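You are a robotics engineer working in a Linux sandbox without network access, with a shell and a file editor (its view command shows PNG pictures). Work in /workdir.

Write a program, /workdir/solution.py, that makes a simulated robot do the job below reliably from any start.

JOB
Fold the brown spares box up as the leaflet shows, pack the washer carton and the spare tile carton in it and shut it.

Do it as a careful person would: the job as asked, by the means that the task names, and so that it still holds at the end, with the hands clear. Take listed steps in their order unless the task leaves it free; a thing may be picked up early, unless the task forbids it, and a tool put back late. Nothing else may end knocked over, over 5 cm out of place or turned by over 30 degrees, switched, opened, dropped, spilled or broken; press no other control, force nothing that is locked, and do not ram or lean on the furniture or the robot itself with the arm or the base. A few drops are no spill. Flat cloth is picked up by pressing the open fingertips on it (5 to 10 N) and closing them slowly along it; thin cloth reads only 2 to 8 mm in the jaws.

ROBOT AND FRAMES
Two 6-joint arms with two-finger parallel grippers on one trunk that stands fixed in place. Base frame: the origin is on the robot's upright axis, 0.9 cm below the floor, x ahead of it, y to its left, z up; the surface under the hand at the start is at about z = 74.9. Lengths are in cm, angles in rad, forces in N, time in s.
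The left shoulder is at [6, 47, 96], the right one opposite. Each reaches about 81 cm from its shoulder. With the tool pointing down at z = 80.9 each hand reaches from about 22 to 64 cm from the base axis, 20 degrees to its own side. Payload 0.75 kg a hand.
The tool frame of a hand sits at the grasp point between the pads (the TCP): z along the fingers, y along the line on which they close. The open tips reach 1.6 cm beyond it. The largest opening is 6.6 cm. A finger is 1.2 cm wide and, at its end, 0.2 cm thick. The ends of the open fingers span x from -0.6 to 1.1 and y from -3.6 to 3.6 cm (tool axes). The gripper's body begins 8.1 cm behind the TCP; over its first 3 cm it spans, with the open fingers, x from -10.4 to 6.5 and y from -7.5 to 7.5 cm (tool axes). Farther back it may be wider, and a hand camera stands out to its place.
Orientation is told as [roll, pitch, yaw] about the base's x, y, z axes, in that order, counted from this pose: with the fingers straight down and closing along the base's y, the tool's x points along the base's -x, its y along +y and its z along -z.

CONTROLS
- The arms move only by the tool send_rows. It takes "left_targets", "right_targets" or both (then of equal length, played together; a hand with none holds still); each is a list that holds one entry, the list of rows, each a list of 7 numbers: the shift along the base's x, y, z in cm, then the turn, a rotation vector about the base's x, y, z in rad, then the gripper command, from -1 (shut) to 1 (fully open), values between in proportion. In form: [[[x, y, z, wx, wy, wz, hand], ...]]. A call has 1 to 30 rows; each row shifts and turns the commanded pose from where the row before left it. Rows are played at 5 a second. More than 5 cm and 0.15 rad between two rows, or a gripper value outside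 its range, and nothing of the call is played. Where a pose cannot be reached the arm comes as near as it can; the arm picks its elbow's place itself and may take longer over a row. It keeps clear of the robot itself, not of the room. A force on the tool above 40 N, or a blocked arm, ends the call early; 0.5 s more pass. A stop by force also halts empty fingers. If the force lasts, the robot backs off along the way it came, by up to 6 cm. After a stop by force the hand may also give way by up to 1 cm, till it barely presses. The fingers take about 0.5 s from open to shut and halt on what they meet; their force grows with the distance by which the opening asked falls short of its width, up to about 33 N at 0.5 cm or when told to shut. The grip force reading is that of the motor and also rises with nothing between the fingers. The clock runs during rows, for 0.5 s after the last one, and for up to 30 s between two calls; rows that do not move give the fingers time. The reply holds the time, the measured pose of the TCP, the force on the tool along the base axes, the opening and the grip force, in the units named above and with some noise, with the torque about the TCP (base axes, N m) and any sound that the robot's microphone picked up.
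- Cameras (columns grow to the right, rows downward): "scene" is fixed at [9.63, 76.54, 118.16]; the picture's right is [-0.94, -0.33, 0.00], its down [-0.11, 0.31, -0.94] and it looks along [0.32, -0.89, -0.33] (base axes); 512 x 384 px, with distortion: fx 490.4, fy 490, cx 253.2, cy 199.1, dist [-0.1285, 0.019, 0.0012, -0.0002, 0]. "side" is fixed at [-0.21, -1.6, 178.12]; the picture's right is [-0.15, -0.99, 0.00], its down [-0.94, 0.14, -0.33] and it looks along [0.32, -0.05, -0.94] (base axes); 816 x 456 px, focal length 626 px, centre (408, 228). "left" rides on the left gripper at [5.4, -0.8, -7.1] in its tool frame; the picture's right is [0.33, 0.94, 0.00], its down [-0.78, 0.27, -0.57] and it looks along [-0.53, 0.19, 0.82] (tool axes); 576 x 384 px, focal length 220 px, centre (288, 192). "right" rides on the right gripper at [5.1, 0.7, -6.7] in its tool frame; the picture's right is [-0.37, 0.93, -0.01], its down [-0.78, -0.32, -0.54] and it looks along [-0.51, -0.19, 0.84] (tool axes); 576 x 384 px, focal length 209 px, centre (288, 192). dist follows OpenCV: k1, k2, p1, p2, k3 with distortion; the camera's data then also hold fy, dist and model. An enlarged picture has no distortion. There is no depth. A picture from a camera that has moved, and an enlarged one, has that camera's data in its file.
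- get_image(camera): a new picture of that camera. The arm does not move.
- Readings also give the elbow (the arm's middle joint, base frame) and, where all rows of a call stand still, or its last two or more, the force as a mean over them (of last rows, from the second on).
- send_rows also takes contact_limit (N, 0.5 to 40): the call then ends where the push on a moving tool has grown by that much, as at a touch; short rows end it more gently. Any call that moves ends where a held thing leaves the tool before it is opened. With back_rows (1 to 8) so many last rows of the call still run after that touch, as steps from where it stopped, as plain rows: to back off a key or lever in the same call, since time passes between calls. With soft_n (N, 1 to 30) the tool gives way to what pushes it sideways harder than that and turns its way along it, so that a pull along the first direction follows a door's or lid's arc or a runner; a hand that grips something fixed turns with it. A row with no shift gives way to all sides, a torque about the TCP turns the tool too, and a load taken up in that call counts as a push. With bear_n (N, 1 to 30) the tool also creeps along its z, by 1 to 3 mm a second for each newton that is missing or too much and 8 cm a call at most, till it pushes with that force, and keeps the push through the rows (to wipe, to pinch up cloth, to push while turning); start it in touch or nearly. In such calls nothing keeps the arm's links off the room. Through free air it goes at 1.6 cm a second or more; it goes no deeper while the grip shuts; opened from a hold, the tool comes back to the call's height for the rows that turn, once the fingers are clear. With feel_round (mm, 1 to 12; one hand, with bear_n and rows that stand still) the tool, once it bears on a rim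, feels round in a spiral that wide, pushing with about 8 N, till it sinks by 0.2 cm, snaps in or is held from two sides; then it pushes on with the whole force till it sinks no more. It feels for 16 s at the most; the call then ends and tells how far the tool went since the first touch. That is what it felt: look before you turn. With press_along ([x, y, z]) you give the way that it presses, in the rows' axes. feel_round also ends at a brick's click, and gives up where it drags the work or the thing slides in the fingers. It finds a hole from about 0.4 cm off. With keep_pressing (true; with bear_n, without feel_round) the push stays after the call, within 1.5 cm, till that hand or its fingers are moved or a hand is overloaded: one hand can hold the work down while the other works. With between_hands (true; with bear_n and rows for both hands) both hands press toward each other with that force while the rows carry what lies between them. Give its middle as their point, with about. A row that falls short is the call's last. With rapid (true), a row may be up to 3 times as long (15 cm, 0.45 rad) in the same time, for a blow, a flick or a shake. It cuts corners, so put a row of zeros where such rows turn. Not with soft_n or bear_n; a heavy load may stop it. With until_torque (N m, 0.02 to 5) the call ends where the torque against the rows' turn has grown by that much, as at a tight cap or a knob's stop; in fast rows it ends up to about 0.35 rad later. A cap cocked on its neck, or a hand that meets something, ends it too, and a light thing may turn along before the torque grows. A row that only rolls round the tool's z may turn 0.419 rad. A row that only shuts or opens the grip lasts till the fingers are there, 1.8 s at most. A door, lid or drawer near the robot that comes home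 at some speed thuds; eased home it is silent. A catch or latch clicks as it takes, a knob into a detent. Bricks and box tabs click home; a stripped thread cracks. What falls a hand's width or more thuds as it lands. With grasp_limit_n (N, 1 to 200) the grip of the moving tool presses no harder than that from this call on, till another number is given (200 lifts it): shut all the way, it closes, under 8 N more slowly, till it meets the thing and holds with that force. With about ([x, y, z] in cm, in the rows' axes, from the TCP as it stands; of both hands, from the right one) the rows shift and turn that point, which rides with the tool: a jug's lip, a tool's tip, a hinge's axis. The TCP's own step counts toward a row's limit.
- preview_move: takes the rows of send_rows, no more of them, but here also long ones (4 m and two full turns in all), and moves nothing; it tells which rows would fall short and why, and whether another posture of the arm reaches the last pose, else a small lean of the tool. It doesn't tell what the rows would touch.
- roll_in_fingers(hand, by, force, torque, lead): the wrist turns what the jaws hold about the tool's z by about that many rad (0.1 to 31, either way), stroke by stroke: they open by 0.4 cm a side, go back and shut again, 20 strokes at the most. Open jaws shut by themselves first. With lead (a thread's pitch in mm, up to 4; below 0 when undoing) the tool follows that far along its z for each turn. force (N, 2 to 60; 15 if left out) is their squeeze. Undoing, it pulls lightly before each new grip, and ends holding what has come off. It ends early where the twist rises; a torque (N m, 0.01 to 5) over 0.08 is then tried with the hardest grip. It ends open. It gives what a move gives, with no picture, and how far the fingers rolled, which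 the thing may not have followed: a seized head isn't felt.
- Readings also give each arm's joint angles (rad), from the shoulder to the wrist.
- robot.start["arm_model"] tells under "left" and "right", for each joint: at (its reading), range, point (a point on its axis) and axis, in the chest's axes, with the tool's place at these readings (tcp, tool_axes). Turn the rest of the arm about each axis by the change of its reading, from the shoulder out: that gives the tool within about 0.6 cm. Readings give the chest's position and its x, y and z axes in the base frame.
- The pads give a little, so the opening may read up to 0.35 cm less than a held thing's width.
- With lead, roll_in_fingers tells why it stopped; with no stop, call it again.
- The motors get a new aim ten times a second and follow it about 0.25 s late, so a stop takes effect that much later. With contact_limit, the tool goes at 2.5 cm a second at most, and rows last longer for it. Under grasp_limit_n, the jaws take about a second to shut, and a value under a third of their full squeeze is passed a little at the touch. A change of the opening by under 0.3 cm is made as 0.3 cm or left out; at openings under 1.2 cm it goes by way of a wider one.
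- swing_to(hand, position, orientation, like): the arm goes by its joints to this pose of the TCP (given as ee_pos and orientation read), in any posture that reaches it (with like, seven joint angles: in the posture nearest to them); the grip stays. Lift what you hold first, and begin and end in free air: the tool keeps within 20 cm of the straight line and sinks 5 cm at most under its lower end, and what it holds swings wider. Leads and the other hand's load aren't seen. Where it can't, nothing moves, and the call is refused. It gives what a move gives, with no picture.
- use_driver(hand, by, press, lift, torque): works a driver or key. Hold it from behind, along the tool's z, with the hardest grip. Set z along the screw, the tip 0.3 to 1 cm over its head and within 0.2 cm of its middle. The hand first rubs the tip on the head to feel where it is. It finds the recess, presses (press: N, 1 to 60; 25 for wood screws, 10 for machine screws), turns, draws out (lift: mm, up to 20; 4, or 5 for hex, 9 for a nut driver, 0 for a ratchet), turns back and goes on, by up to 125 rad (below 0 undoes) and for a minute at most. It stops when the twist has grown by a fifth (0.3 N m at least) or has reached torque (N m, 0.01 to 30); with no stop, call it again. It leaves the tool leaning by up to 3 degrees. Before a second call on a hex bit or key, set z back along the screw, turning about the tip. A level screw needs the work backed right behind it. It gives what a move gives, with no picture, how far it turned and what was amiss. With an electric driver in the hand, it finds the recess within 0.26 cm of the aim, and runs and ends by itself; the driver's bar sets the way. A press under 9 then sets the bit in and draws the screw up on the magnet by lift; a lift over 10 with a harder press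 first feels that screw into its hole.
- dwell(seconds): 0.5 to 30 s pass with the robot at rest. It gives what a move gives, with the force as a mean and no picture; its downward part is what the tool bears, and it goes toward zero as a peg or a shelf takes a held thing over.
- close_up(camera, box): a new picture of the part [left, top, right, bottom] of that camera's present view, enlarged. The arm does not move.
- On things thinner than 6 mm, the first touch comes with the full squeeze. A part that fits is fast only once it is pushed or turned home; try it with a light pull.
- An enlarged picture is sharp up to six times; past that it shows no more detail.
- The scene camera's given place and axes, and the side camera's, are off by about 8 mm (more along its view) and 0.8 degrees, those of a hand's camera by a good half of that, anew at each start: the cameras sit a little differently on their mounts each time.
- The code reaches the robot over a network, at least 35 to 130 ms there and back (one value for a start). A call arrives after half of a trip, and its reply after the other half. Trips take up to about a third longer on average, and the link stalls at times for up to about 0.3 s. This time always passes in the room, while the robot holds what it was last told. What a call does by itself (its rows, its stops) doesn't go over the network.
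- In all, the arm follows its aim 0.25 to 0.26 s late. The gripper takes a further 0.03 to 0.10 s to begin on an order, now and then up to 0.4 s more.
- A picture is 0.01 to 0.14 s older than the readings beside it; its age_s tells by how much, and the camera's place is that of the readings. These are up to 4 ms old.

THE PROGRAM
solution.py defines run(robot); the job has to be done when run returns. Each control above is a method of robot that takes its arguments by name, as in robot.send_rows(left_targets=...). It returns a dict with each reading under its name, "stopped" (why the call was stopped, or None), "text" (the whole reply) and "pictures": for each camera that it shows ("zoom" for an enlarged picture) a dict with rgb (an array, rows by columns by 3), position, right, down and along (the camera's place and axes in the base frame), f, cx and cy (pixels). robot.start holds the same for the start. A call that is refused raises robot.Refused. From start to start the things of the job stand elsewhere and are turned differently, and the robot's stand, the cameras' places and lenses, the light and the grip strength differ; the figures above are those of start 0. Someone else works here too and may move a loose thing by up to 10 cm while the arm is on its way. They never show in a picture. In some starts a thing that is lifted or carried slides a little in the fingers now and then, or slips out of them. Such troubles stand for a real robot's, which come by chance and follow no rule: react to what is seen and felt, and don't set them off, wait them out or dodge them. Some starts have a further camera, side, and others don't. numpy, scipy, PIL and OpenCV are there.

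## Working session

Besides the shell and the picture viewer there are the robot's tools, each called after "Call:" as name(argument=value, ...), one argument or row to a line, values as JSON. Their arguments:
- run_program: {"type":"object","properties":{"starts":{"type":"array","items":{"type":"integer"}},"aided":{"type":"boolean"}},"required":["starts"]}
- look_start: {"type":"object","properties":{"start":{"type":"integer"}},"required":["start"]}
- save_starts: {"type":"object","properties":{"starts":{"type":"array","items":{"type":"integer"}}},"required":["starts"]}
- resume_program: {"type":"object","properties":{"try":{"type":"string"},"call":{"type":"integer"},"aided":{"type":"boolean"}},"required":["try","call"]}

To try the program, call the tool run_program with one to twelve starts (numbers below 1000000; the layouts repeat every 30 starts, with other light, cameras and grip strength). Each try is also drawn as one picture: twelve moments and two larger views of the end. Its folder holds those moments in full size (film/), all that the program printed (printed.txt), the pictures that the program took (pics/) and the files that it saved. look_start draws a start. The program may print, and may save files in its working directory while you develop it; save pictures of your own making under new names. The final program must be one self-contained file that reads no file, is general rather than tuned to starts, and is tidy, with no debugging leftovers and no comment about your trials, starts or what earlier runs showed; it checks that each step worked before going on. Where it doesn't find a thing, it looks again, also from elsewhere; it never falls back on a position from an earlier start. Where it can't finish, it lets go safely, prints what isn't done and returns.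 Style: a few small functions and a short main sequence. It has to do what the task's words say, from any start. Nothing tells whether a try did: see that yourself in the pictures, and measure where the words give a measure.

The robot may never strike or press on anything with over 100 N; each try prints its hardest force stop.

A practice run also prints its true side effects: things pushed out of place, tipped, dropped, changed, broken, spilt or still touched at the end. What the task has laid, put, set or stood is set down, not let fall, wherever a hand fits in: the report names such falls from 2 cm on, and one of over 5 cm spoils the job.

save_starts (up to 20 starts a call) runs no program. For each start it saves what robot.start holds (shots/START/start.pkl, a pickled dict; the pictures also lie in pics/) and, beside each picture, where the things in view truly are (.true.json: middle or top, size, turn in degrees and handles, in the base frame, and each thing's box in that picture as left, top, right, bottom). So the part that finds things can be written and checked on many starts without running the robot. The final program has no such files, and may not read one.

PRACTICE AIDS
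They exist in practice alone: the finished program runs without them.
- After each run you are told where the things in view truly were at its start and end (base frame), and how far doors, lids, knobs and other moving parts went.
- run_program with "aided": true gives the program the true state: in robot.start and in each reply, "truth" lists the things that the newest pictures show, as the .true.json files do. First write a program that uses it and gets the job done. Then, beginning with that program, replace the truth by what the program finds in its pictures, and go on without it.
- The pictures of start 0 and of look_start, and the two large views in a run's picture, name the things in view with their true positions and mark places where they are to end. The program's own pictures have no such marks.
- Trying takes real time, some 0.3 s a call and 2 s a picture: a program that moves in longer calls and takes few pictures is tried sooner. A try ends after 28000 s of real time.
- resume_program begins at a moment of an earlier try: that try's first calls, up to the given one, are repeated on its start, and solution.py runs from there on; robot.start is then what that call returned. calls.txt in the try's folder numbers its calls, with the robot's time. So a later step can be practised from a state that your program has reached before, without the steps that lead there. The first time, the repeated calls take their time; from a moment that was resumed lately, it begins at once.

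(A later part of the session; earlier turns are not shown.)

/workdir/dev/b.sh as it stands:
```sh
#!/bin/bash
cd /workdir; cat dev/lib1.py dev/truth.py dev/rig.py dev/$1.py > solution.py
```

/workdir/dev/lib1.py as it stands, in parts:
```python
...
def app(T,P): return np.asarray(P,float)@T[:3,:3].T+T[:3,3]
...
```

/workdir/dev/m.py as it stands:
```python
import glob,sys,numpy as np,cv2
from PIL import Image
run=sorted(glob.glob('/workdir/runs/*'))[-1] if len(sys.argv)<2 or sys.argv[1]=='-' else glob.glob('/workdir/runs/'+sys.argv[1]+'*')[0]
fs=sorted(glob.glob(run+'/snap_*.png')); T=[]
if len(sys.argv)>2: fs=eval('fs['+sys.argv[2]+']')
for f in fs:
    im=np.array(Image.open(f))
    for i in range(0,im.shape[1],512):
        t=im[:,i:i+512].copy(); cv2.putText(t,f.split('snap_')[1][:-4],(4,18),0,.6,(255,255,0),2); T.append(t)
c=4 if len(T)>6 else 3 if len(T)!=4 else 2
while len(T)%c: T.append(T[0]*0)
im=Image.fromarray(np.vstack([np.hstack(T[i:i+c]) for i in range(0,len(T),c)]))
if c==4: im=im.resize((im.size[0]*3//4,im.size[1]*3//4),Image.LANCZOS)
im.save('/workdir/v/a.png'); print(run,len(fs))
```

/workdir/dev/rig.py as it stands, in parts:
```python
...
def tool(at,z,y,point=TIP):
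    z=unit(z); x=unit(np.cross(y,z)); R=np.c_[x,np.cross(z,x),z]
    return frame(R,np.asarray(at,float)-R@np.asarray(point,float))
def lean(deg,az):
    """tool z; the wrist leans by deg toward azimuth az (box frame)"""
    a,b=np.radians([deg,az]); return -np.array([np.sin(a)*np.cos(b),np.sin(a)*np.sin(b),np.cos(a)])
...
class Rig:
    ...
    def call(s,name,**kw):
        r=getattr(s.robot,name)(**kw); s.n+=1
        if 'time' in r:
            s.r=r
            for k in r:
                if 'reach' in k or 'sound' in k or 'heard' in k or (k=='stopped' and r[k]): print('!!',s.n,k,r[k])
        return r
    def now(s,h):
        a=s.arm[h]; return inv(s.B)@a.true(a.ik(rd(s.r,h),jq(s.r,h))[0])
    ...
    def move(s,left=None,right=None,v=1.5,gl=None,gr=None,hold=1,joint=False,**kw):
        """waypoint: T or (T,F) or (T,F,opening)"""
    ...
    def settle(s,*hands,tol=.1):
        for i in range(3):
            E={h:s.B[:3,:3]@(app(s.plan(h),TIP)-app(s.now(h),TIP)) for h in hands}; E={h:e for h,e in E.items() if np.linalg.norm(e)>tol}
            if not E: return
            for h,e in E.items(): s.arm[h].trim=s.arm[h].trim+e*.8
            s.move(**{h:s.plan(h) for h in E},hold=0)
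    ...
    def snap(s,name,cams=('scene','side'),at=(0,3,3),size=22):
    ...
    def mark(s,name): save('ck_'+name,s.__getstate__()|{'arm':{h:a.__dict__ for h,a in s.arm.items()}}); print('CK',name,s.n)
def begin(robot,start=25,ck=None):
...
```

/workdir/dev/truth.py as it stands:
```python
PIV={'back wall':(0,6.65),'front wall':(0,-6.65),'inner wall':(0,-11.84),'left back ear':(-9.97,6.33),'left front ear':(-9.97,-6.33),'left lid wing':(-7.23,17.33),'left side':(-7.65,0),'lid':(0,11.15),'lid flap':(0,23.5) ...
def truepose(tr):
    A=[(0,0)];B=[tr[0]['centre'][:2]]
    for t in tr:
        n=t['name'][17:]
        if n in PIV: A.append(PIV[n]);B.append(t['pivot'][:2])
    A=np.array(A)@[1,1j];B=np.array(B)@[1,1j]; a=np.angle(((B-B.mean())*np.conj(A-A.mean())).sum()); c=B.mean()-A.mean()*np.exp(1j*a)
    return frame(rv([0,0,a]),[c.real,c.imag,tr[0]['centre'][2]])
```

```bash
cd /workdir && cat dev/flatfit.py dev/t7.py dev/e4.py dev/summ.py
```

```text
from scipy import ndimage as ndi
from scipy.optimize import least_squares
HALF=[(5.57,27.2),(6.71,23.5),(7.27,23.5),(7.27,22.85),(10.9,21.45),(10.9,15.98),(9.85,13.87),(8.75,12.48),(7.95,11.97),(7.27,11.85),(7.27,11.15),(7.65,11.15),(7.65,6.35),(7.97,6.35),(7.97,11.6),(10.94,11.6),(11.95,9.6),(11.95,6.35),(12.15,6.35),(12.15,-6.35),(11.95,-6.35),(11.95,-10.13),(10.95,-12.15),(7.97,-12.15),(7.97,-6.35),(7.65,-6.35),(7.65,-6.65),(7.8,-7.2),(7.8,-11.17),(7.4,-11.17),(7.4,-11.84),(7.08,-16.12),(5.95,-16.12),(5.78,-16.42),(2.62,-16.42),(2.45,-16.12)]
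OUT=np.array(HALF+[(-x,y) for x,y in HALF[::-1]])[::-1]   # ccw
SLOTS=[np.array([(s*4.2-1.84,-6.23),(s*4.2-1.84,-5.75),(s*4.2+1.84,-5.75),(s*4.2+1.84,-6.23)]) for s in(1,-1)]
def samples(polys,step=.4):
    P=[];N=[]
    for p in polys:
        for a,b in zip(p,np.roll(p,-1,0)):
            L=np.linalg.norm(b-a); n=int(L/step); t=(b-a)/L
            for k in range(n if L>.75 else 0): P.append(a+(b-a)*(k+.5)/n); N.append([t[1],-t[0]])
    return np.c_[P,np.zeros(len(P))],np.c_[N,np.zeros(len(N))]
EP,EN=samples([OUT]+SLOTS)
def camR(c): return Rot.from_matrix(np.array([c['right'],c['down'],c['along']]).T).as_matrix()
def pj(c,R,t,P):
    d=(P-t)@R; return d[...,:2]/np.maximum(d[...,2:],.1)*c['f']+[c['cx'],c['cy']]
def fit_flat(c,R,t,ranges=(30,20,12,8,5,3,2,2),dbg=None):
    """R,t camera pose in box frame"""
    im=cv2.GaussianBlur(c['rgb'].astype(np.float32),(0,0),.7); H,W=im.shape[:2]
    R0,t0=R,t
    for rg in ranges:
        P=EP.copy(); P[:,2]=np.where(((t-P)*EN).sum(1)>0,-.15,.15)
        u=pj(c,R,t,P); T=np.cross([0,0,1],EN); tt=pj(c,R,t,P+.05*T)-u; tt/=np.linalg.norm(tt,axis=1)[:,None]+1e-9
        n=np.c_[tt[:,1],-tt[:,0]]; n*=np.sign(((pj(c,R,t,P+.05*EN)-u)*n).sum(1))[:,None]
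        s=np.arange(-rg-3,rg+3.01,.5); g=u[:,None]+n[:,None]*s[None,:,None]-.5
        v=cv2.remap(im,g[...,0].astype(np.float32),g[...,1].astype(np.float32),cv2.INTER_LINEAR,borderValue=(0,0,0))
        ch=(v[...,0]-v[...,1])/(v[...,0]+v[...,1]+10)
        ok=(ch[:,:-12]>.05)&(ch[:,12:]<-.04)
        f=v[...,0]-.7*v[...,1]; gr=(f[:,4:-8]-f[:,8:-4])*ok
        k=gr.argmax(1); i=np.arange(len(k)); good=gr[i,k]>5
        ff=f[i[:,None],k[:,None]+np.arange(13)]; d=np.maximum(-np.diff(ff,axis=1),0)**2
        off=s[k]+.25+.5*(d*np.arange(12)).sum(1)/(d.sum(1)+1e-9)
        m=u+n*off[:,None]
        def res(x):
            R2=rv(x[:3])@R0; t2=t0+x[3:]
            return np.r_[((pj(c,R2,t2,P[good])-m[good])*n[good]).sum(1),x[:3]*rg,x[3:]*rg*(.5 if rg>8 else .05)]
        o=least_squares(res,np.r_[logr(R@R0.T),t-t0],loss='cauchy',f_scale=rg/5)
        R=rv(o.x[:3])@R0; t=t0+o.x[3:]
    if dbg is not None:
        a=c['rgb'].copy()
        for p,gd in zip(pj(c,R,t,P),good): cv2.circle(a,(int(p[0]),int(p[1])),1,(0,255,255) if gd else (255,0,0),-1)
        dbg.append(a)
    return R,t,good.sum(),np.median(np.abs(o.fun[:-6]))
for f in('lib1','flatfit'): exec(open(f'dev/{f}.py').read())
allr=pickle.load(open('dev/calib.pkl','rb')); cal={}; ims=[]
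def X6(x): return frame(rv(x[3:6]),x[:3])
for run,(rec,am) in allr.items():
  s=int(run.split('start')[1]); S=pickle.load(open(f'shots/{s}/start.pkl','rb')) if s<40 else None
  V=pickle.load(open(f'runs/{run}/views.pkl','rb'))[0]
  for h in HANDS:
    K=Kin(am[h],np.array([0,0,96])); D=[(K.ik(r['T'],r['q'])[0],r['Tt']@r['mount']) for r in rec if r['h']==h and r['n']>110 and r['e']<.17]
    Ms=[r['mount'] for r in rec if r['h']==h]; M=Ms[0]; print('mount sd',np.std([diff(m,M) for m in Ms],0)*100)
    def res(x): return np.r_[np.concatenate([diff(frame(p=x[:3])@K.fk(q+x[3:9]+x[15]*K.sag(q))@M@X6(x[9:15]),T)*[1,1,1,20,20,20]/.05 for q,T in D]),x/np.r_[[.4]*3,[.01]*3,[.03]*3,.4,.4,.8,[.01]*3,.3]]
    o=least_squares(res,np.zeros(16)); x=o.x; print(run,h,x[:3],x[3:9]*1000,x[9:12],x[12:15]*1000,x[15:],np.std(o.fun)*.05)
    cal[s,h]=(x,M@X6(x[9:15]))
    c=[v[3] for v in V if v[0]==h]; im=np.percentile([a['rgb'] for a in c],70,axis=0).astype(np.uint8); Mc=cal[s,h][1]
    for im,w in((im,0),(np.array(Image.open(f'runs/{run}/pics/000_{h}.png').convert('RGB')),3.3)):
        a=cv2.resize((255*(im/255)**.6).astype(np.uint8),None,fx=4,fy=4,interpolation=cv2.INTER_CUBIC)
        P=np.array([[x_,y*w,1.6] for x_ in(-.3,.8) for y in(-1,1)]); u=pj(c[0],Mc[:3,:3],Mc[:3,3],P)*4
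        for p in u: cv2.circle(a,(int(p[0]),int(p[1])),2,(255,0,0),-1)
        for p in (u[:1] if w==0 else u[:2]): ims.append(a[int(p[1])-130:int(p[1])+130,int(p[0])-130:int(p[0])+130])
Image.fromarray(np.vstack([np.hstack(ims[i:i+6]) for i in(0,6,12)])).save('v/a.png'); save('dev/cal',cal)
def run(robot):
    S=robot.start; rng=np.random.default_rng(int(S['left_ee_pos'][0]*100)); c=np.array(S['truth'][0]['centre'])
    K={h:Kin(S['arm_model'][h],np.array(S['chest position'])) for h in HANDS}
    Q={h:jq(S,h) for h in HANDS}; C={h:K[h].fk(Q[h]+K[h].sag(Q[h])) for h in HANDS}
    def goq(h,q):
        n=int(np.abs(q-Q[h]).sum()/.13)+2; rows=[]; d=np.sign(q-Q[h])*FRICTION
        for a in np.r_[np.linspace(0,1,n+1)[1:-1],1-.5/n,1-.15/n,1,1]:
            x=Q[h]+(q-Q[h])*a; T=K[h].fk(x+K[h].sag(x)+d); e=diff(T,C[h]); m=int(np.linalg.norm(e[:3])/4.5)+1
            rows+=[[*map(float,e/m),-1.]]*m; C[h]=T
        for i in range(0,len(rows),30): r=robot.send_rows(**{h+'_targets':[rows[i:i+30]]})
        Q[h]=q; return r
    park={h:K[h].ik(frame(DOWN,[30,sg*36,102]),Q[h])[0] for h,sg in zip(HANDS,(1,-1))}
    out=[]
    for h,sg in zip(HANDS,(1,-1)):
        for g in HANDS: goq(g,park[g])
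        k=0
        while k<40:
            R=rv(np.r_[rng.uniform(-.8,.8,2),0])@rpy([0,0,rng.uniform(-3.1,3.1)])
            p=c+[3,0,0]+rng.uniform(-5,5,3)*[1,1,0]-R[:,2]*rng.uniform(8,18)
            q,e=K[h].ik(frame(R,p),park[h])
            if e>.01 or q[4]<.3 or R[2,2]>-.55 or q[2]<.5 or np.abs(q-Q[h]).sum()>3.5: continue
            ok=True
            for a in np.linspace(0,1,8):
                T=K[h].fk(Q[h]+(q-Q[h])*a); P=app(T,[[0,0,2],[-11,0,-13],[7,0,-8],[0,8,-8],[0,-8,-8],[0,0,-20]])
                ok&=P[:,2].min()>c[2]+4 and P[:,0].max()<50 and ((P[:,0]>23)|(P[:,2]>97)).all()
            if not ok: continue
            r=goq(h,q); k+=1
            out.append((h,C[h],dict(r),robot.get_image(camera=h)['pictures'][h],q))
            if r['stopped'] or any('reach' in x for x in r): print(h,k,r['text'][-500:-130])
    save('views',(out,S['truth'],S['arm_model']))
import pickle,json,glob,numpy as np
for s in range(40):
    d=pickle.load(open(f'shots/{s}/start.pkl','rb'))
    T={}
    for f in glob.glob(f'shots/{s}/pics/*.true.json'):
        for t in json.load(open(f))['things']: T[t['name']]=t
    b=T['brown spares box']; w=T.get('washer carton'); t=T.get('spare tile carton')
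    print(s,list(d['pictures']),'box',b['centre'],b['size'],b['yaw'],'W',w['centre'],w['size'],w['yaw'],'T',t['centre'],t['size'],t['yaw'],[ (n,T[n].get('centre')) for n in T if 'spares' not in n and 'carton' not in n])
```

View /workdir/v/leaf.png

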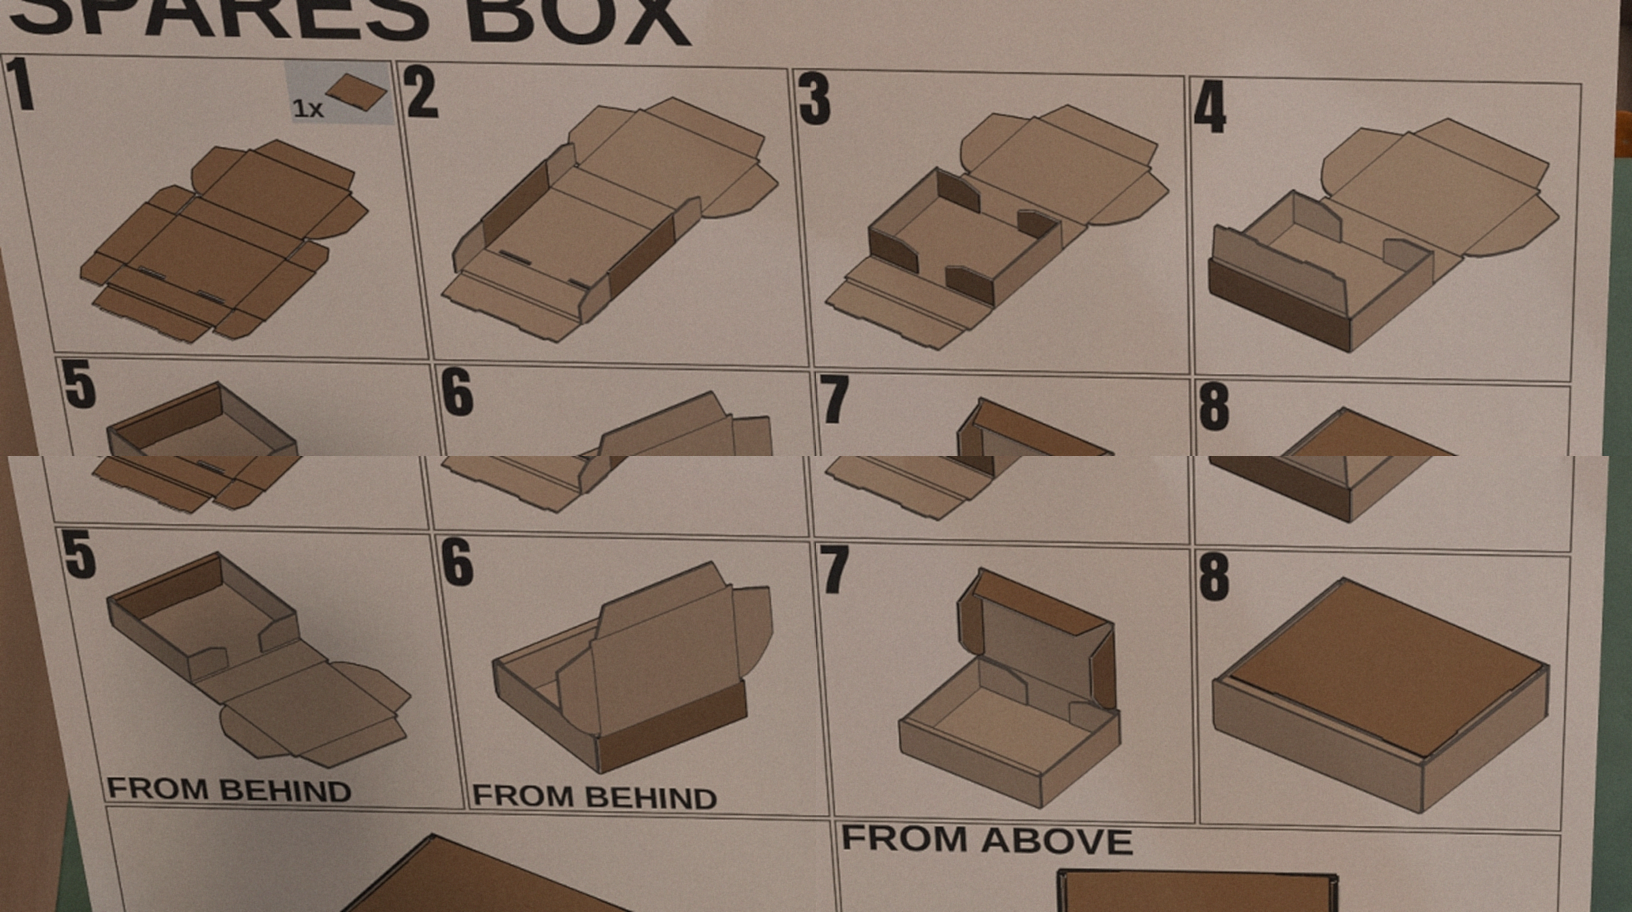

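View /workdir/start0/pics/000_side.png

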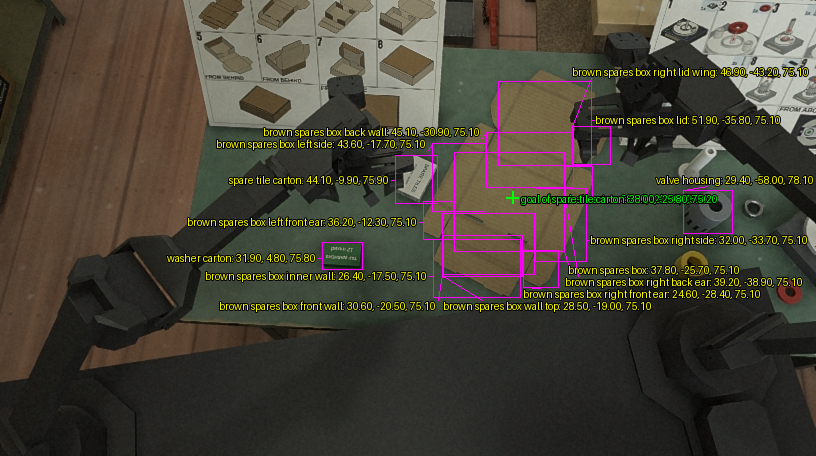

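View /workdir/start0/pics/000_scene.png

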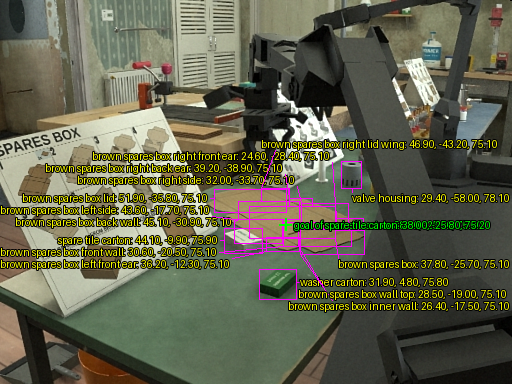

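```bash
cd /workdir && python3 dev/m.py; cat runs/014_start25/printed.txt; ls runs/014_start25; cat dev/e6.py; cat runs/014_start25/calls.txt | cut -c1-200
```

```text
/workdir/runs/014_start25 2
4 down [-12.53  -2.08  -0.05] [-2.33  0.06  1.6 ] t=13.2 box[ 0.16 -0.06  0.15] -99.0 0 LS=0.0
[3.0, 8.2, 17.0]
CK down 4
5 push [-11.79  -2.44  -0.02] [-15.59  -1.19   1.5 ] t=14.8 box[ 0.37 -0.13  0.15] -98.0 0 LS=0.4
6 a20 [-11.61  -2.52   1.07] [-4.92  6.65 -3.3 ] t=17.1 box[ 0.47 -0.12  0.15] -98.0 0 LS=14.3
7 a40 [-9.67 -4.02  2.42] [ 3.76  3.28 -1.9 ] t=19.5 box[ 0.47 -0.12  0.15] -98.0 0 LS=0.2
10 free [-13.26  -1.9    0.25] [-2.9  -2.25  0.6 ] t=22.1 box[ 0.47 -0.12  0.15] -98.0 0 LS=0.2
11 under [-11.77  -2.03   0.26] [-2.79 -2.33  1.1 ] t=23.0 box[ 0.47 -0.12  0.15] -98.0 0 LS=0.2
12 a60 [-9.7  -2.21  3.13] [ 3.11  2.88 -2.5 ] t=26.0 box[ 0.47 -0.12  0.15] -98.0 0 LS=-0.0
13 back t=27.8 box[ 0.47 -0.12  0.15] -98.0 0 LS=-0.0
14 dwell t=38.3 box[ 0.47 -0.12  0.15] -98.0 0 LS=0.0
15 a90 [-7.86 -2.07  3.81] [ 1.49 -0.49  1.3 ] t=42.1 box[ 0.47 -0.12  0.15] -98.0 0 LS=0.0
16 back t=44.5 box[ 0.47 -0.12  0.15] -98.0 0 LS=0.0
17 dwell t=55.0 box[ 0.47 -0.12  0.15] -98.0 0 LS=0.0
18 a120 [-5.97 -2.18  3.16] [0.85 0.43 2.3 ] t=60.0 box[ 0.47 -0.12  0.15] -98.0 0 LS=0.0
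19 back t=63.0 box[ 0.47 -0.12  0.15] -98.0 0 LS=0.0
20 dwell t=73.6 box[ 0.47 -0.12  0.15] -98.0 0 LS=0.0
calls.txt
ck_down.pkl
film
film.png
pics
printed.txt
snap_009_a.png
snap_022_c.png
solution.py
def run(robot):
    g=begin(robot); out=[]
    for t in(0,25):
        L=lambda p: tool(np.array([-14,-2,0])+p,lean(t,170),-X)
        R=lambda p: tool(np.array([14,0,0])+p,lean(t,0),-X)
        g.move(L([0,0,6]),R([0,0,6]),joint=True,gl=0,gr=0)
        g.move(L([0,0,1]),R([0,0,1]))
        for p in[(0,0,0),(0,0,-.4),(0,0,-.8),(0,0,-1.2),(1,0,-1.2),(0,1,-1.2),(-1,0,-1.2),(0,-1,-1.2),(1,0,-1.2),(1,1,-1.2),(-1,-1,-1.2),(-1,1,-1.2),(1,-1,-1.2),(0,0,-1.2),(0,0,-.6),(0,0,0)]:
            g.move(L(p),R(p),v=.4,hold=3)
            out.append((t,{h:(g.arm[h].aim.copy(),g.arm[h].trim.copy()) for h in HANDS},dict(g.r)))
        g.move(L([0,0,3]),R([0,0,3]))
    save('stiff',(out,robot.start['arm_model']))
1 6.7 s send_rows
2 9.0 s send_rows
3 10.6 s send_rows
4 13.2 s send_rows
5 14.8 s send_rows
6 17.1 s send_rows
7 19.5 s send_rows
8 19.6 s close_up
9 19.6 s get_image
10 22.1 s send_rows
11 23.0 s send_rows
12 26.0 s send_rows
13 27.8 s send_rows
14 38.3 s dwell
15 42.1 s send_rows
16 44.5 s send_rows
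17 55.0 s dwell
18 60.0 s send_rows
19 63.0 s send_rows
20 73.6 s dwell
21 73.6 s close_up
22 73.7 s close_up
```

View /workdir/v/a.png

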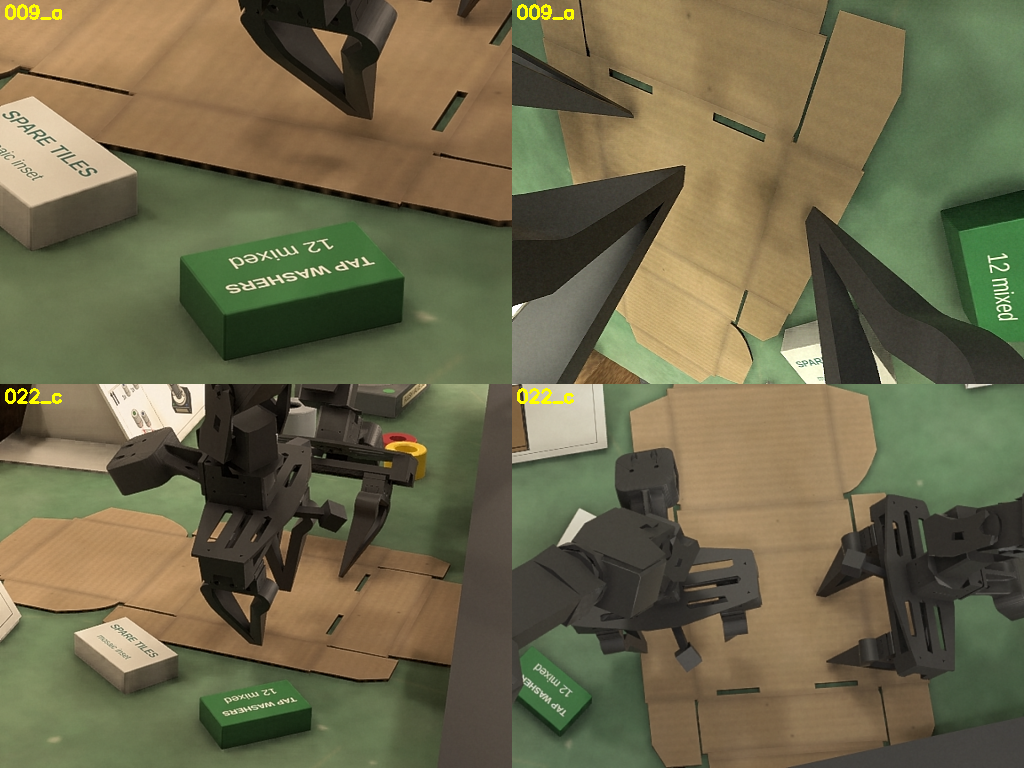

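```bash
cd /workdir && cat > dev/e7.py <<'E'
X,Y,Z=np.eye(3)
def run(robot):
    g=begin(robot)
    P=[.25,3.35,1.6]
    L=lambda x,z,t=8,y=-2: tool([x,y,z],lean(t,180),-X,P)
    R=lambda x,z: tool([x,-1,z],lean(35,0),Y)
    def rep(tag):
        g.rep(tag+f" {app(g.now('left'),P)} {g.B[:3,:3].T@g.r['left_ft_force']}",'left side',hands=())
    g.move(L(-13.5,6),R(6,6),joint=True,gl=6.6,gr=6)
    g.move(L(-13.,1),R(6,1.2)); g.move([L(-12.5,0),(L(-12.5,0),-3*Z)],[R(6,.6),(R(6,.6),-24*Z)],v=.3); rep('down'); print(g.r['right_ft_force'])
    def arc(a,r,f,d=0):
        c,s=np.cos(np.radians(a)),np.sin(np.radians(a))
        return L(-7.65-r*c-.15*s,r*s,8+min(a,60)*.4),f*np.array([c,0,-s])-d*Z
    g.move(arc(0,4.5,24,2),(R(6,.6),-24*Z-10*X),v=.3); rep('push')
    g.move([arc(b,4.5,24-b*.2) for b in(10,20,30,40)],v=.9); rep(f'a40')
    g.snap('a',('scene','left'),at=(-12,0,1),size=10)
    g.move([arc(40,4.5,0),arc(40,5.5,0),arc(2,5.5,0)],(R(6,.6),-24*Z)); rep('free')
    g.mark('free')
    g.move(arc(2,4.2,0)); rep('under')
    for a in(60,90,120):
        g.move([arc(b,3.5,0) for b in range(20,a+1,10)],v=.5); rep(f'a{a}')
        g.move([arc(b,3.7,0) for b in range(a,15,-10)],v=.8); g.rep(f'back','left side',hands=())
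        g.call('dwell',seconds=10); g.rep('dwell','left side',hands=())
    g.snap('c')
E
dev/b.sh e7
```

```text
(no output)
```

Call:
run_program(
  starts=[25],
  aided=true,
)

```text
start 25: the program ran to its end; ended at 72 s after 21 calls; force stops 0; side effects: spares box is still touched; picture: runs/015_start25/film.png
truly, at the start (base frame, cm): brown spares box middle [33.1, -1.1, 73.2], turned -98.0 degrees; washer carton middle [30.9, 19.5, 74.0], turned 36.0 degrees; brown spares box inside top [33.2, -1.1, 73.3], turned -98.0 degrees; spare tile carton middle [42.1, 13.7, 74.0], turned 139.0 degrees; brown spares box right side middle [31.6, -10.9, 73.2], turned to -0.0 degrees (shut 90.0, open 0.0); brown spares box back wall middle [41.9, -2.4, 73.2], turned to -0.0 degrees (shut 90.0, open 0.0); brown spares box right back ear middle [40.4, -12.1, 73.2], turned to 0.0 degrees (shut 90.0, open 0.0); brown spares box front wall middle [24.2, 0.3, 73.2], turned to -0.0 degrees (shut 90.0, open 0.0); brown spares box right front ear middle [22.5, -9.5, 73.2], turned to -0.0 degrees (shut 90.0, open 0.0); brown spares box wall top middle [21.7, 0.6, 73.2], turned to -0.0 degrees (shut 90.0, open 0.0); brown spares box left side middle [34.5, 8.8, 73.2], turned to -0.0 degrees (shut 90.0, open 0.0); brown spares box left back ear middle [43.3, 7.4, 73.2], turned to 0.0 degrees (shut 90.0, open 0.0); brown spares box lid middle [50.2, -3.6, 73.2], turned to -0.0 degrees (shut 90.0, open 0.0); brown spares box right lid wing middle [49.2, -12.4, 73.2], turned to 0.0 degrees (shut 90.0, open 0.0); brown spares box inner wall middle [19.2, 1.0, 73.2], turned to 0.0 degrees (shut 90.0, open 0.0); leaflet middle [62.8, 29.7, 86.3], turned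 -92.0 degrees
truly, at the end (base frame, cm): brown spares box middle [32.6, -1.6, 73.2], turned -96.0 degrees; washer carton middle [30.9, 19.5, 74.0], turned 36.0 degrees; brown spares box inside top [32.8, -1.7, 73.3], turned -96.0 degrees; spare tile carton middle [42.1, 13.7, 74.0], turned 139.0 degrees; brown spares box right side middle [31.7, -11.5, 73.2], turned to 0.1 degrees (shut 90.0, open 0.0); brown spares box left side middle [33.6, 8.2, 73.2], turned to 0.3 degrees (shut 90.0, open 0.0); brown spares box right front ear middle [22.5, -10.6, 73.2], turned to 0.1 degrees (shut 90.0, open 0.0); brown spares box left front ear middle [24.5, 9.1, 73.2], turned to 0.0 degrees (shut 90.0, open 0.0); brown spares box front wall middle [23.7, -0.8, 73.2], turned to 0.1 degrees (shut 90.0, open 0.0); brown spares box left back ear middle [42.4, 7.3, 73.2], turned to 0.0 degrees (shut 90.0, open 0.0); brown spares box right back ear middle [40.5, -12.4, 73.2], turned to 0.0 degrees (shut 90.0, open 0.0); brown spares box back wall middle [41.5, -2.5, 73.2], turned to 0.0 degrees (shut 90.0, open 0.0); brown spares box wall top middle [21.2, -0.5, 73.2], turned to -0.0 degrees (shut 90.0, open 0.0); brown spares box inner wall middle [18.6, -0.3, 73.2], turned to -0.0 degrees (shut 90.0, open 0.0); brown spares box left lid wing middle [51.0, 5.5, 73.2], turned to 0.0 degrees (shut 90.0, open 0.0); brown spares box right lid wing middle [49.3, -12.2, 73.2], turned to 0.1 degrees (shut 90.0, open 0.0)
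truly, parts that move: brown spares box right side turns from 90 (shut) to 0 (open) degrees: -0 at the start, -0 to 0.1 on the way, 0.1 at the end; brown spares box back wall turns from 90 (shut) to 0 (open) degrees: -0 at the start, -0 to -0 on the way, 0 at the end; brown spares box right back ear turns from 90 (shut) to 0 (open) degrees: 0 at the start, 0 to 0 on the way, 0 at the end; brown spares box front wall turns from 90 (shut) to 0 (open) degrees: -0 at the start, -0 to 0.1 on the way, 0.1 at the end; brown spares box right front ear turns from 90 (shut) to 0 (open) degrees: -0 at the start, -0 to 0.1 on the way, 0.1 at the end; brown spares box wall top turns from 90 (shut) to 0 (open) degrees: -0 at the start, -0 to -0 on the way, -0 at the end; brown spares box left side turns from 90 (shut) to 0 (open) degrees: -0 at the start, -0 to 0.3 on the way, 0.3 at the end; brown spares box left back ear turns from 90 (shut) to 0 (open) degrees: 0 at the start, 0 to 0 on the way, 0 at the end
4 down [-12.56  -2.2   -0.05] [-3.3 -1.6  0.9] t=13.8 box[ 0.06 -0.08  0.15] -98.0 0 LS=-0.0
[4.3, 8.7, 15.8]
5 push [-11.99  -2.36  -0.03] [-29.51  -4.15   3.5 ] t=15.6 box[ 0.16 -0.06  0.15] -98.0 0 LS=-0.0
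6 a40 [-9.53 -4.27  2.44] [ 3.25  3.31 -2.6 ] t=17.7 box[ 0.69 -0.29  0.15] -96.0 0 LS=0.3
9 free [-13.21  -1.94   0.35] [-3.1  -1.57  0.7 ] t=20.4 box[ 0.6  -0.3   0.15] -96.0 0 LS=0.3
CK free 9
10 under [-11.92  -2.04   0.16] [-3.   -2.26  0.6 ] t=21.4 box[ 0.6  -0.3   0.15] -96.0 0 LS=0.3
11 a60 [-9.65 -2.16  2.98] [ 3.02  3.48 -2.4 ] t=24.6 box[ 0.6  -0.3   0.15] -96.0 0 LS=0.3
12 back t=26.3 box[ 0.61 -0.4   0.15] -96.0 0 LS=0.3
13 dwell t=36.9 box[ 0.61 -0.4   0.15] -96.0 0 LS=0.3
14 a90 [-7.82 -2.14  3.67] [-2.86 -1.84  2.1 ] t=40.7 box[ 0.61 -0.4   0.15] -96.0 0 LS=0.3
15 back t=43.0 box[ 0.61 -0.4   0.15] -96.0 0 LS=0.3
16 dwell t=53.6 box[ 0.61 -0.4   0.15] -96.0 0 LS=0.3
17 a120 [-6.08 -2.16  3.06] [-3.04 -2.67  1.4 ] t=58.6 box[ 0.61 -0.4   0.15] -96.0 0 LS=0.3
18 back t=61.6 box[ 0.61 -0.4   0.15] -96.0 0 LS=0.3
19 dwell t=72.1 box[ 0.61 -0.4   0.15] -96.0 0 LS=0.3
```

```bash
cd /workdir && python3 - <<'E'
s=open('dev/e7.py').read()
i=s.index("    g.move([arc(b,4.5,24-b*.2)")
s=s[:i]+'''    g.mark('push')
    for b in range(4,44,4):
        g.move(arc(b,4.5,24-b*.2),v=.9); rep(f'a{b}')
        if b in(12,20,28): g.snap('a',('scene','left'),at=(-12,-2,1),size=5)
'''
open('dev/e7.py','w').write(s)
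E
dev/b.sh e7
```

```text
(no output)
```

Call:
run_program(
  starts=[25],
  aided=true,
)

```text
start 25: the program ran to its end; ended at 27 s after 21 calls; force stops 1, the hardest at 40 N; side effects: spares box is still touched; picture: runs/016_start25/film.png
truly, at the start (base frame, cm): brown spares box middle [33.1, -1.1, 73.2], turned -98.0 degrees; washer carton middle [30.9, 19.5, 74.0], turned 36.0 degrees; brown spares box inside top [33.2, -1.1, 73.3], turned -98.0 degrees; spare tile carton middle [42.1, 13.7, 74.0], turned 139.0 degrees; brown spares box right side middle [31.6, -10.9, 73.2], turned to -0.0 degrees (shut 90.0, open 0.0); brown spares box back wall middle [41.9, -2.4, 73.2], turned to -0.0 degrees (shut 90.0, open 0.0); brown spares box right back ear middle [40.4, -12.1, 73.2], turned to 0.0 degrees (shut 90.0, open 0.0); brown spares box front wall middle [24.2, 0.3, 73.2], turned to -0.0 degrees (shut 90.0, open 0.0); brown spares box right front ear middle [22.5, -9.5, 73.2], turned to -0.0 degrees (shut 90.0, open 0.0); brown spares box wall top middle [21.7, 0.6, 73.2], turned to -0.0 degrees (shut 90.0, open 0.0); brown spares box left side middle [34.5, 8.8, 73.2], turned to -0.0 degrees (shut 90.0, open 0.0); brown spares box left back ear middle [43.3, 7.4, 73.2], turned to 0.0 degrees (shut 90.0, open 0.0); brown spares box lid middle [50.2, -3.6, 73.2], turned to -0.0 degrees (shut 90.0, open 0.0); brown spares box right lid wing middle [49.2, -12.4, 73.2], turned to 0.0 degrees (shut 90.0, open 0.0); brown spares box inner wall middle [19.2, 1.0, 73.2], turned to 0.0 degrees (shut 90.0, open 0.0); leaflet middle [62.8, 29.7, 86.3], turned -92.0 degrees
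truly, at the end (base frame, cm): brown spares box middle [32.5, -3.0, 73.2], turned -91.0 degrees; washer carton middle [30.9, 19.5, 74.0], turned 36.0 degrees; brown spares box inside top [32.7, -3.0, 73.3], turned -91.0 degrees; spare tile carton middle [42.1, 13.7, 74.0], turned 139.0 degrees; brown spares box right side middle [32.3, -12.9, 73.2], turned to 0.3 degrees (shut 90.0, open 0.0); brown spares box left side middle [32.7, 6.9, 73.2], turned to 1.3 degrees (shut 90.0, open 0.0); brown spares box left front ear middle [23.6, 7.0, 73.2], turned to -0.0 degrees (shut 90.0, open 0.0); brown spares box front wall middle [23.6, -2.9, 73.2], turned to 0.3 degrees (shut 90.0, open 0.0); brown spares box right front ear middle [23.2, -12.7, 73.2], turned to 0.5 degrees (shut 90.0, open 0.0); brown spares box wall top middle [21.0, -2.8, 73.2], turned to -0.0 degrees (shut 90.0, open 0.0); brown spares box right back ear middle [41.2, -13.1, 73.2], turned to 0.0 degrees (shut 90.0, open 0.0); brown spares box back wall middle [41.5, -3.2, 73.2], turned to 0.0 degrees (shut 90.0, open 0.0); brown spares box left back ear middle [41.6, 6.7, 73.2], turned to 0.0 degrees (shut 90.0, open 0.0); brown spares box inner wall middle [18.5, -2.8, 73.2], turned to -0.0 degrees (shut 90.0, open 0.0); brown spares box right lid wing middle [50.0, -12.2, 73.2], turned to 0.0 degrees (shut 90.0, open 0.0); brown spares box lid middle [49.9, -3.4, 73.2], turned to -0.0 degrees (shut 90.0, open 0.0)
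truly, parts that move: brown spares box right side turns from 90 (shut) to 0 (open) degrees: -0 at the start, -0 to 0.3 on the way, 0.3 at the end; brown spares box back wall turns from 90 (shut) to 0 (open) degrees: -0 at the start, -0 to -0 on the way, 0 at the end; brown spares box right back ear turns from 90 (shut) to 0 (open) degrees: 0 at the start, 0 to 0 on the way, 0 at the end; brown spares box front wall turns from 90 (shut) to 0 (open) degrees: -0 at the start, -0 to 0.3 on the way, 0.3 at the end; brown spares box right front ear turns from 90 (shut) to 0 (open) degrees: -0 at the start, -0 to 0.5 on the way, 0.5 at the end; brown spares box wall top turns from 90 (shut) to 0 (open) degrees: -0 at the start, -0 to -0 on the way, -0 at the end; brown spares box left side turns from 90 (shut) to 0 (open) degrees: -0 at the start, -0 to 1.3 on the way, 1.3 at the end; brown spares box left back ear turns from 90 (shut) to 0 (open) degrees: 0 at the start, 0 to 0 on the way, 0 at the end
4 down [-12.53  -2.14  -0.05] [-0.96 -1.05  1.1 ] t=13.8 box[ 0.06 -0.08  0.15] -99.0 0 LS=0.0
[3.7, 6.4, 16.7]
!! 5 stopped stopped in row 6 (right hand): the force on the tool passed its limit at 40 N (the readings are from after the stop); the commanded pose is now the measured one
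5 push [-10.74  -3.15   0.12] [-0.24  0.97  0.2 ] t=15.8 box[ 2.01 -0.3   0.15] -91.0 0 LS=1.3
CK push 5
6 a4 [-7.9  -4.42  1.1 ] [ 2.55  1.89 -2.7 ] t=17.6 box[ 2.01 -0.3   0.15] -91.0 0 LS=1.3
7 a8 [-7.85 -4.66  1.21] [ 4.27  3.26 -2.4 ] t=18.6 box[ 2.01 -0.3   0.15] -91.0 0 LS=1.3
8 a12 [-8.25 -4.63  1.29] [ 2.83  2.74 -1.5 ] t=19.6 box[ 2.01 -0.3   0.15] -91.0 0 LS=1.3
11 a16 [-8.6  -4.59  1.39] [ 3.54  2.04 -1.5 ] t=20.9 box[ 2.01 -0.3   0.15] -91.0 0 LS=1.3
12 a20 [-8.94 -4.58  1.54] [ 2.78  2.43 -2.6 ] t=21.8 box[ 2.01 -0.3   0.15] -91.0 0 LS=1.3
15 a24 [-9.13 -4.49  1.69] [ 4.01  2.31 -2.  ] t=23.1 box[ 2.01 -0.3   0.15] -91.0 0 LS=1.3
16 a28 [-9.37 -4.41  1.83] [ 3.99  3.12 -2.1 ] t=24.1 box[ 2.01 -0.3   0.15] -91.0 0 LS=1.3
19 a32 [-9.57 -4.32  1.9 ] [ 4.16  3.34 -2.5 ] t=25.4 box[ 2.01 -0.3   0.15] -91.0 0 LS=1.3
20 a36 [-9.73 -4.24  1.94] [ 3.44  2.02 -2.6 ] t=26.4 box[ 2.01 -0.3   0.15] -91.0 0 LS=1.3
21 a40 [-9.84 -4.13  2.06] [ 2.69  3.02 -1.5 ] t=27.3 box[ 2.01 -0.3   0.15] -91.0 0 LS=1.3
```

```bash
cd /workdir && python3 dev/m.py
```

```text
/workdir/runs/016_start25 3
```

View /workdir/v/a.png

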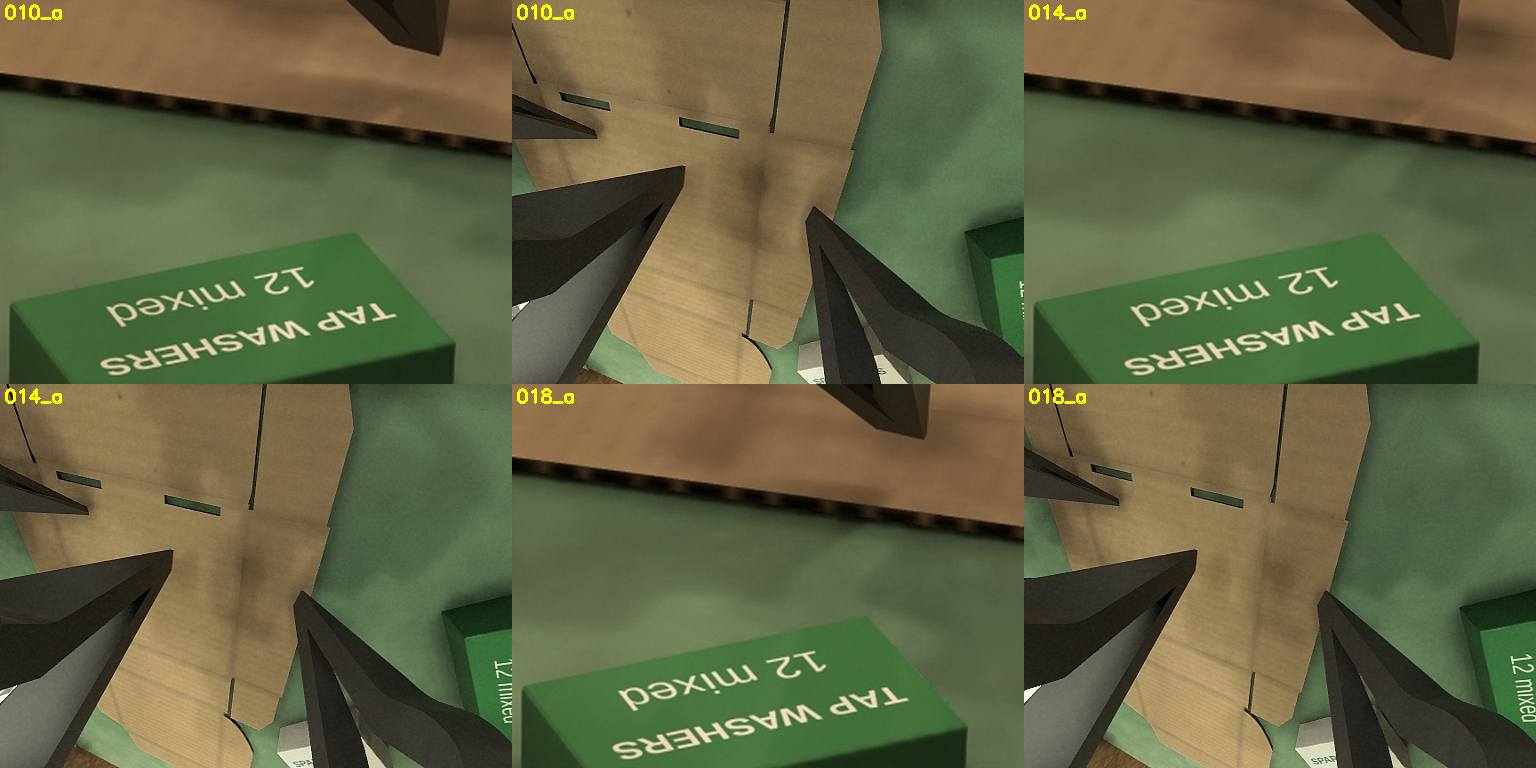

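```bash
cd /workdir && cat > dev/e8.py <<'E'
X,Y,Z=np.eye(3)
def run(robot):
    g=begin(robot)
    def L(a,w,z=0,x=-7.3): return tool([x,-2,.3+z],lean(2.7-a,180),-X,[.25,-w/2,1.6])
    def rep(tag):
        g.rep(tag+f" {g.r['left_opening']} {g.r['left_gripper_force']} {g.B[:3,:3].T@g.r['left_ft_force']}",'left side',hands=('left',))
    g.move(L(0,5.3,5),tool([14,0,10],lean(35,0),Y),joint=True,gl=5.4,gr=0)
    g.move(L(0,5.3,.8,-7.1)); g.settle('left'); g.move([L(0,5.3,0,-7.1),(L(0,5.3,0,-7.1),-22*Z)],v=.3); rep('down')
    g.move(gl=0,grasp_limit_n=12,hold=6); rep('pinch')
    w=g.r['left_opening']; x=app(g.now('left'),[.25,-w/2,1.6])[0]
    for a in range(4,44,4):
        g.move((L(a,w,0,x),-22*Z)); rep(f'a{a}')
        if a in(12,28,40): g.snap('a',('scene','left'),at=(-10,-2,1),size=7)
    g.move(gl=6.6,hold=4); rep('open'); g.move(L(40,w,3,x)); rep('up')
E
dev/b.sh e8
```

```text
(no output)
```

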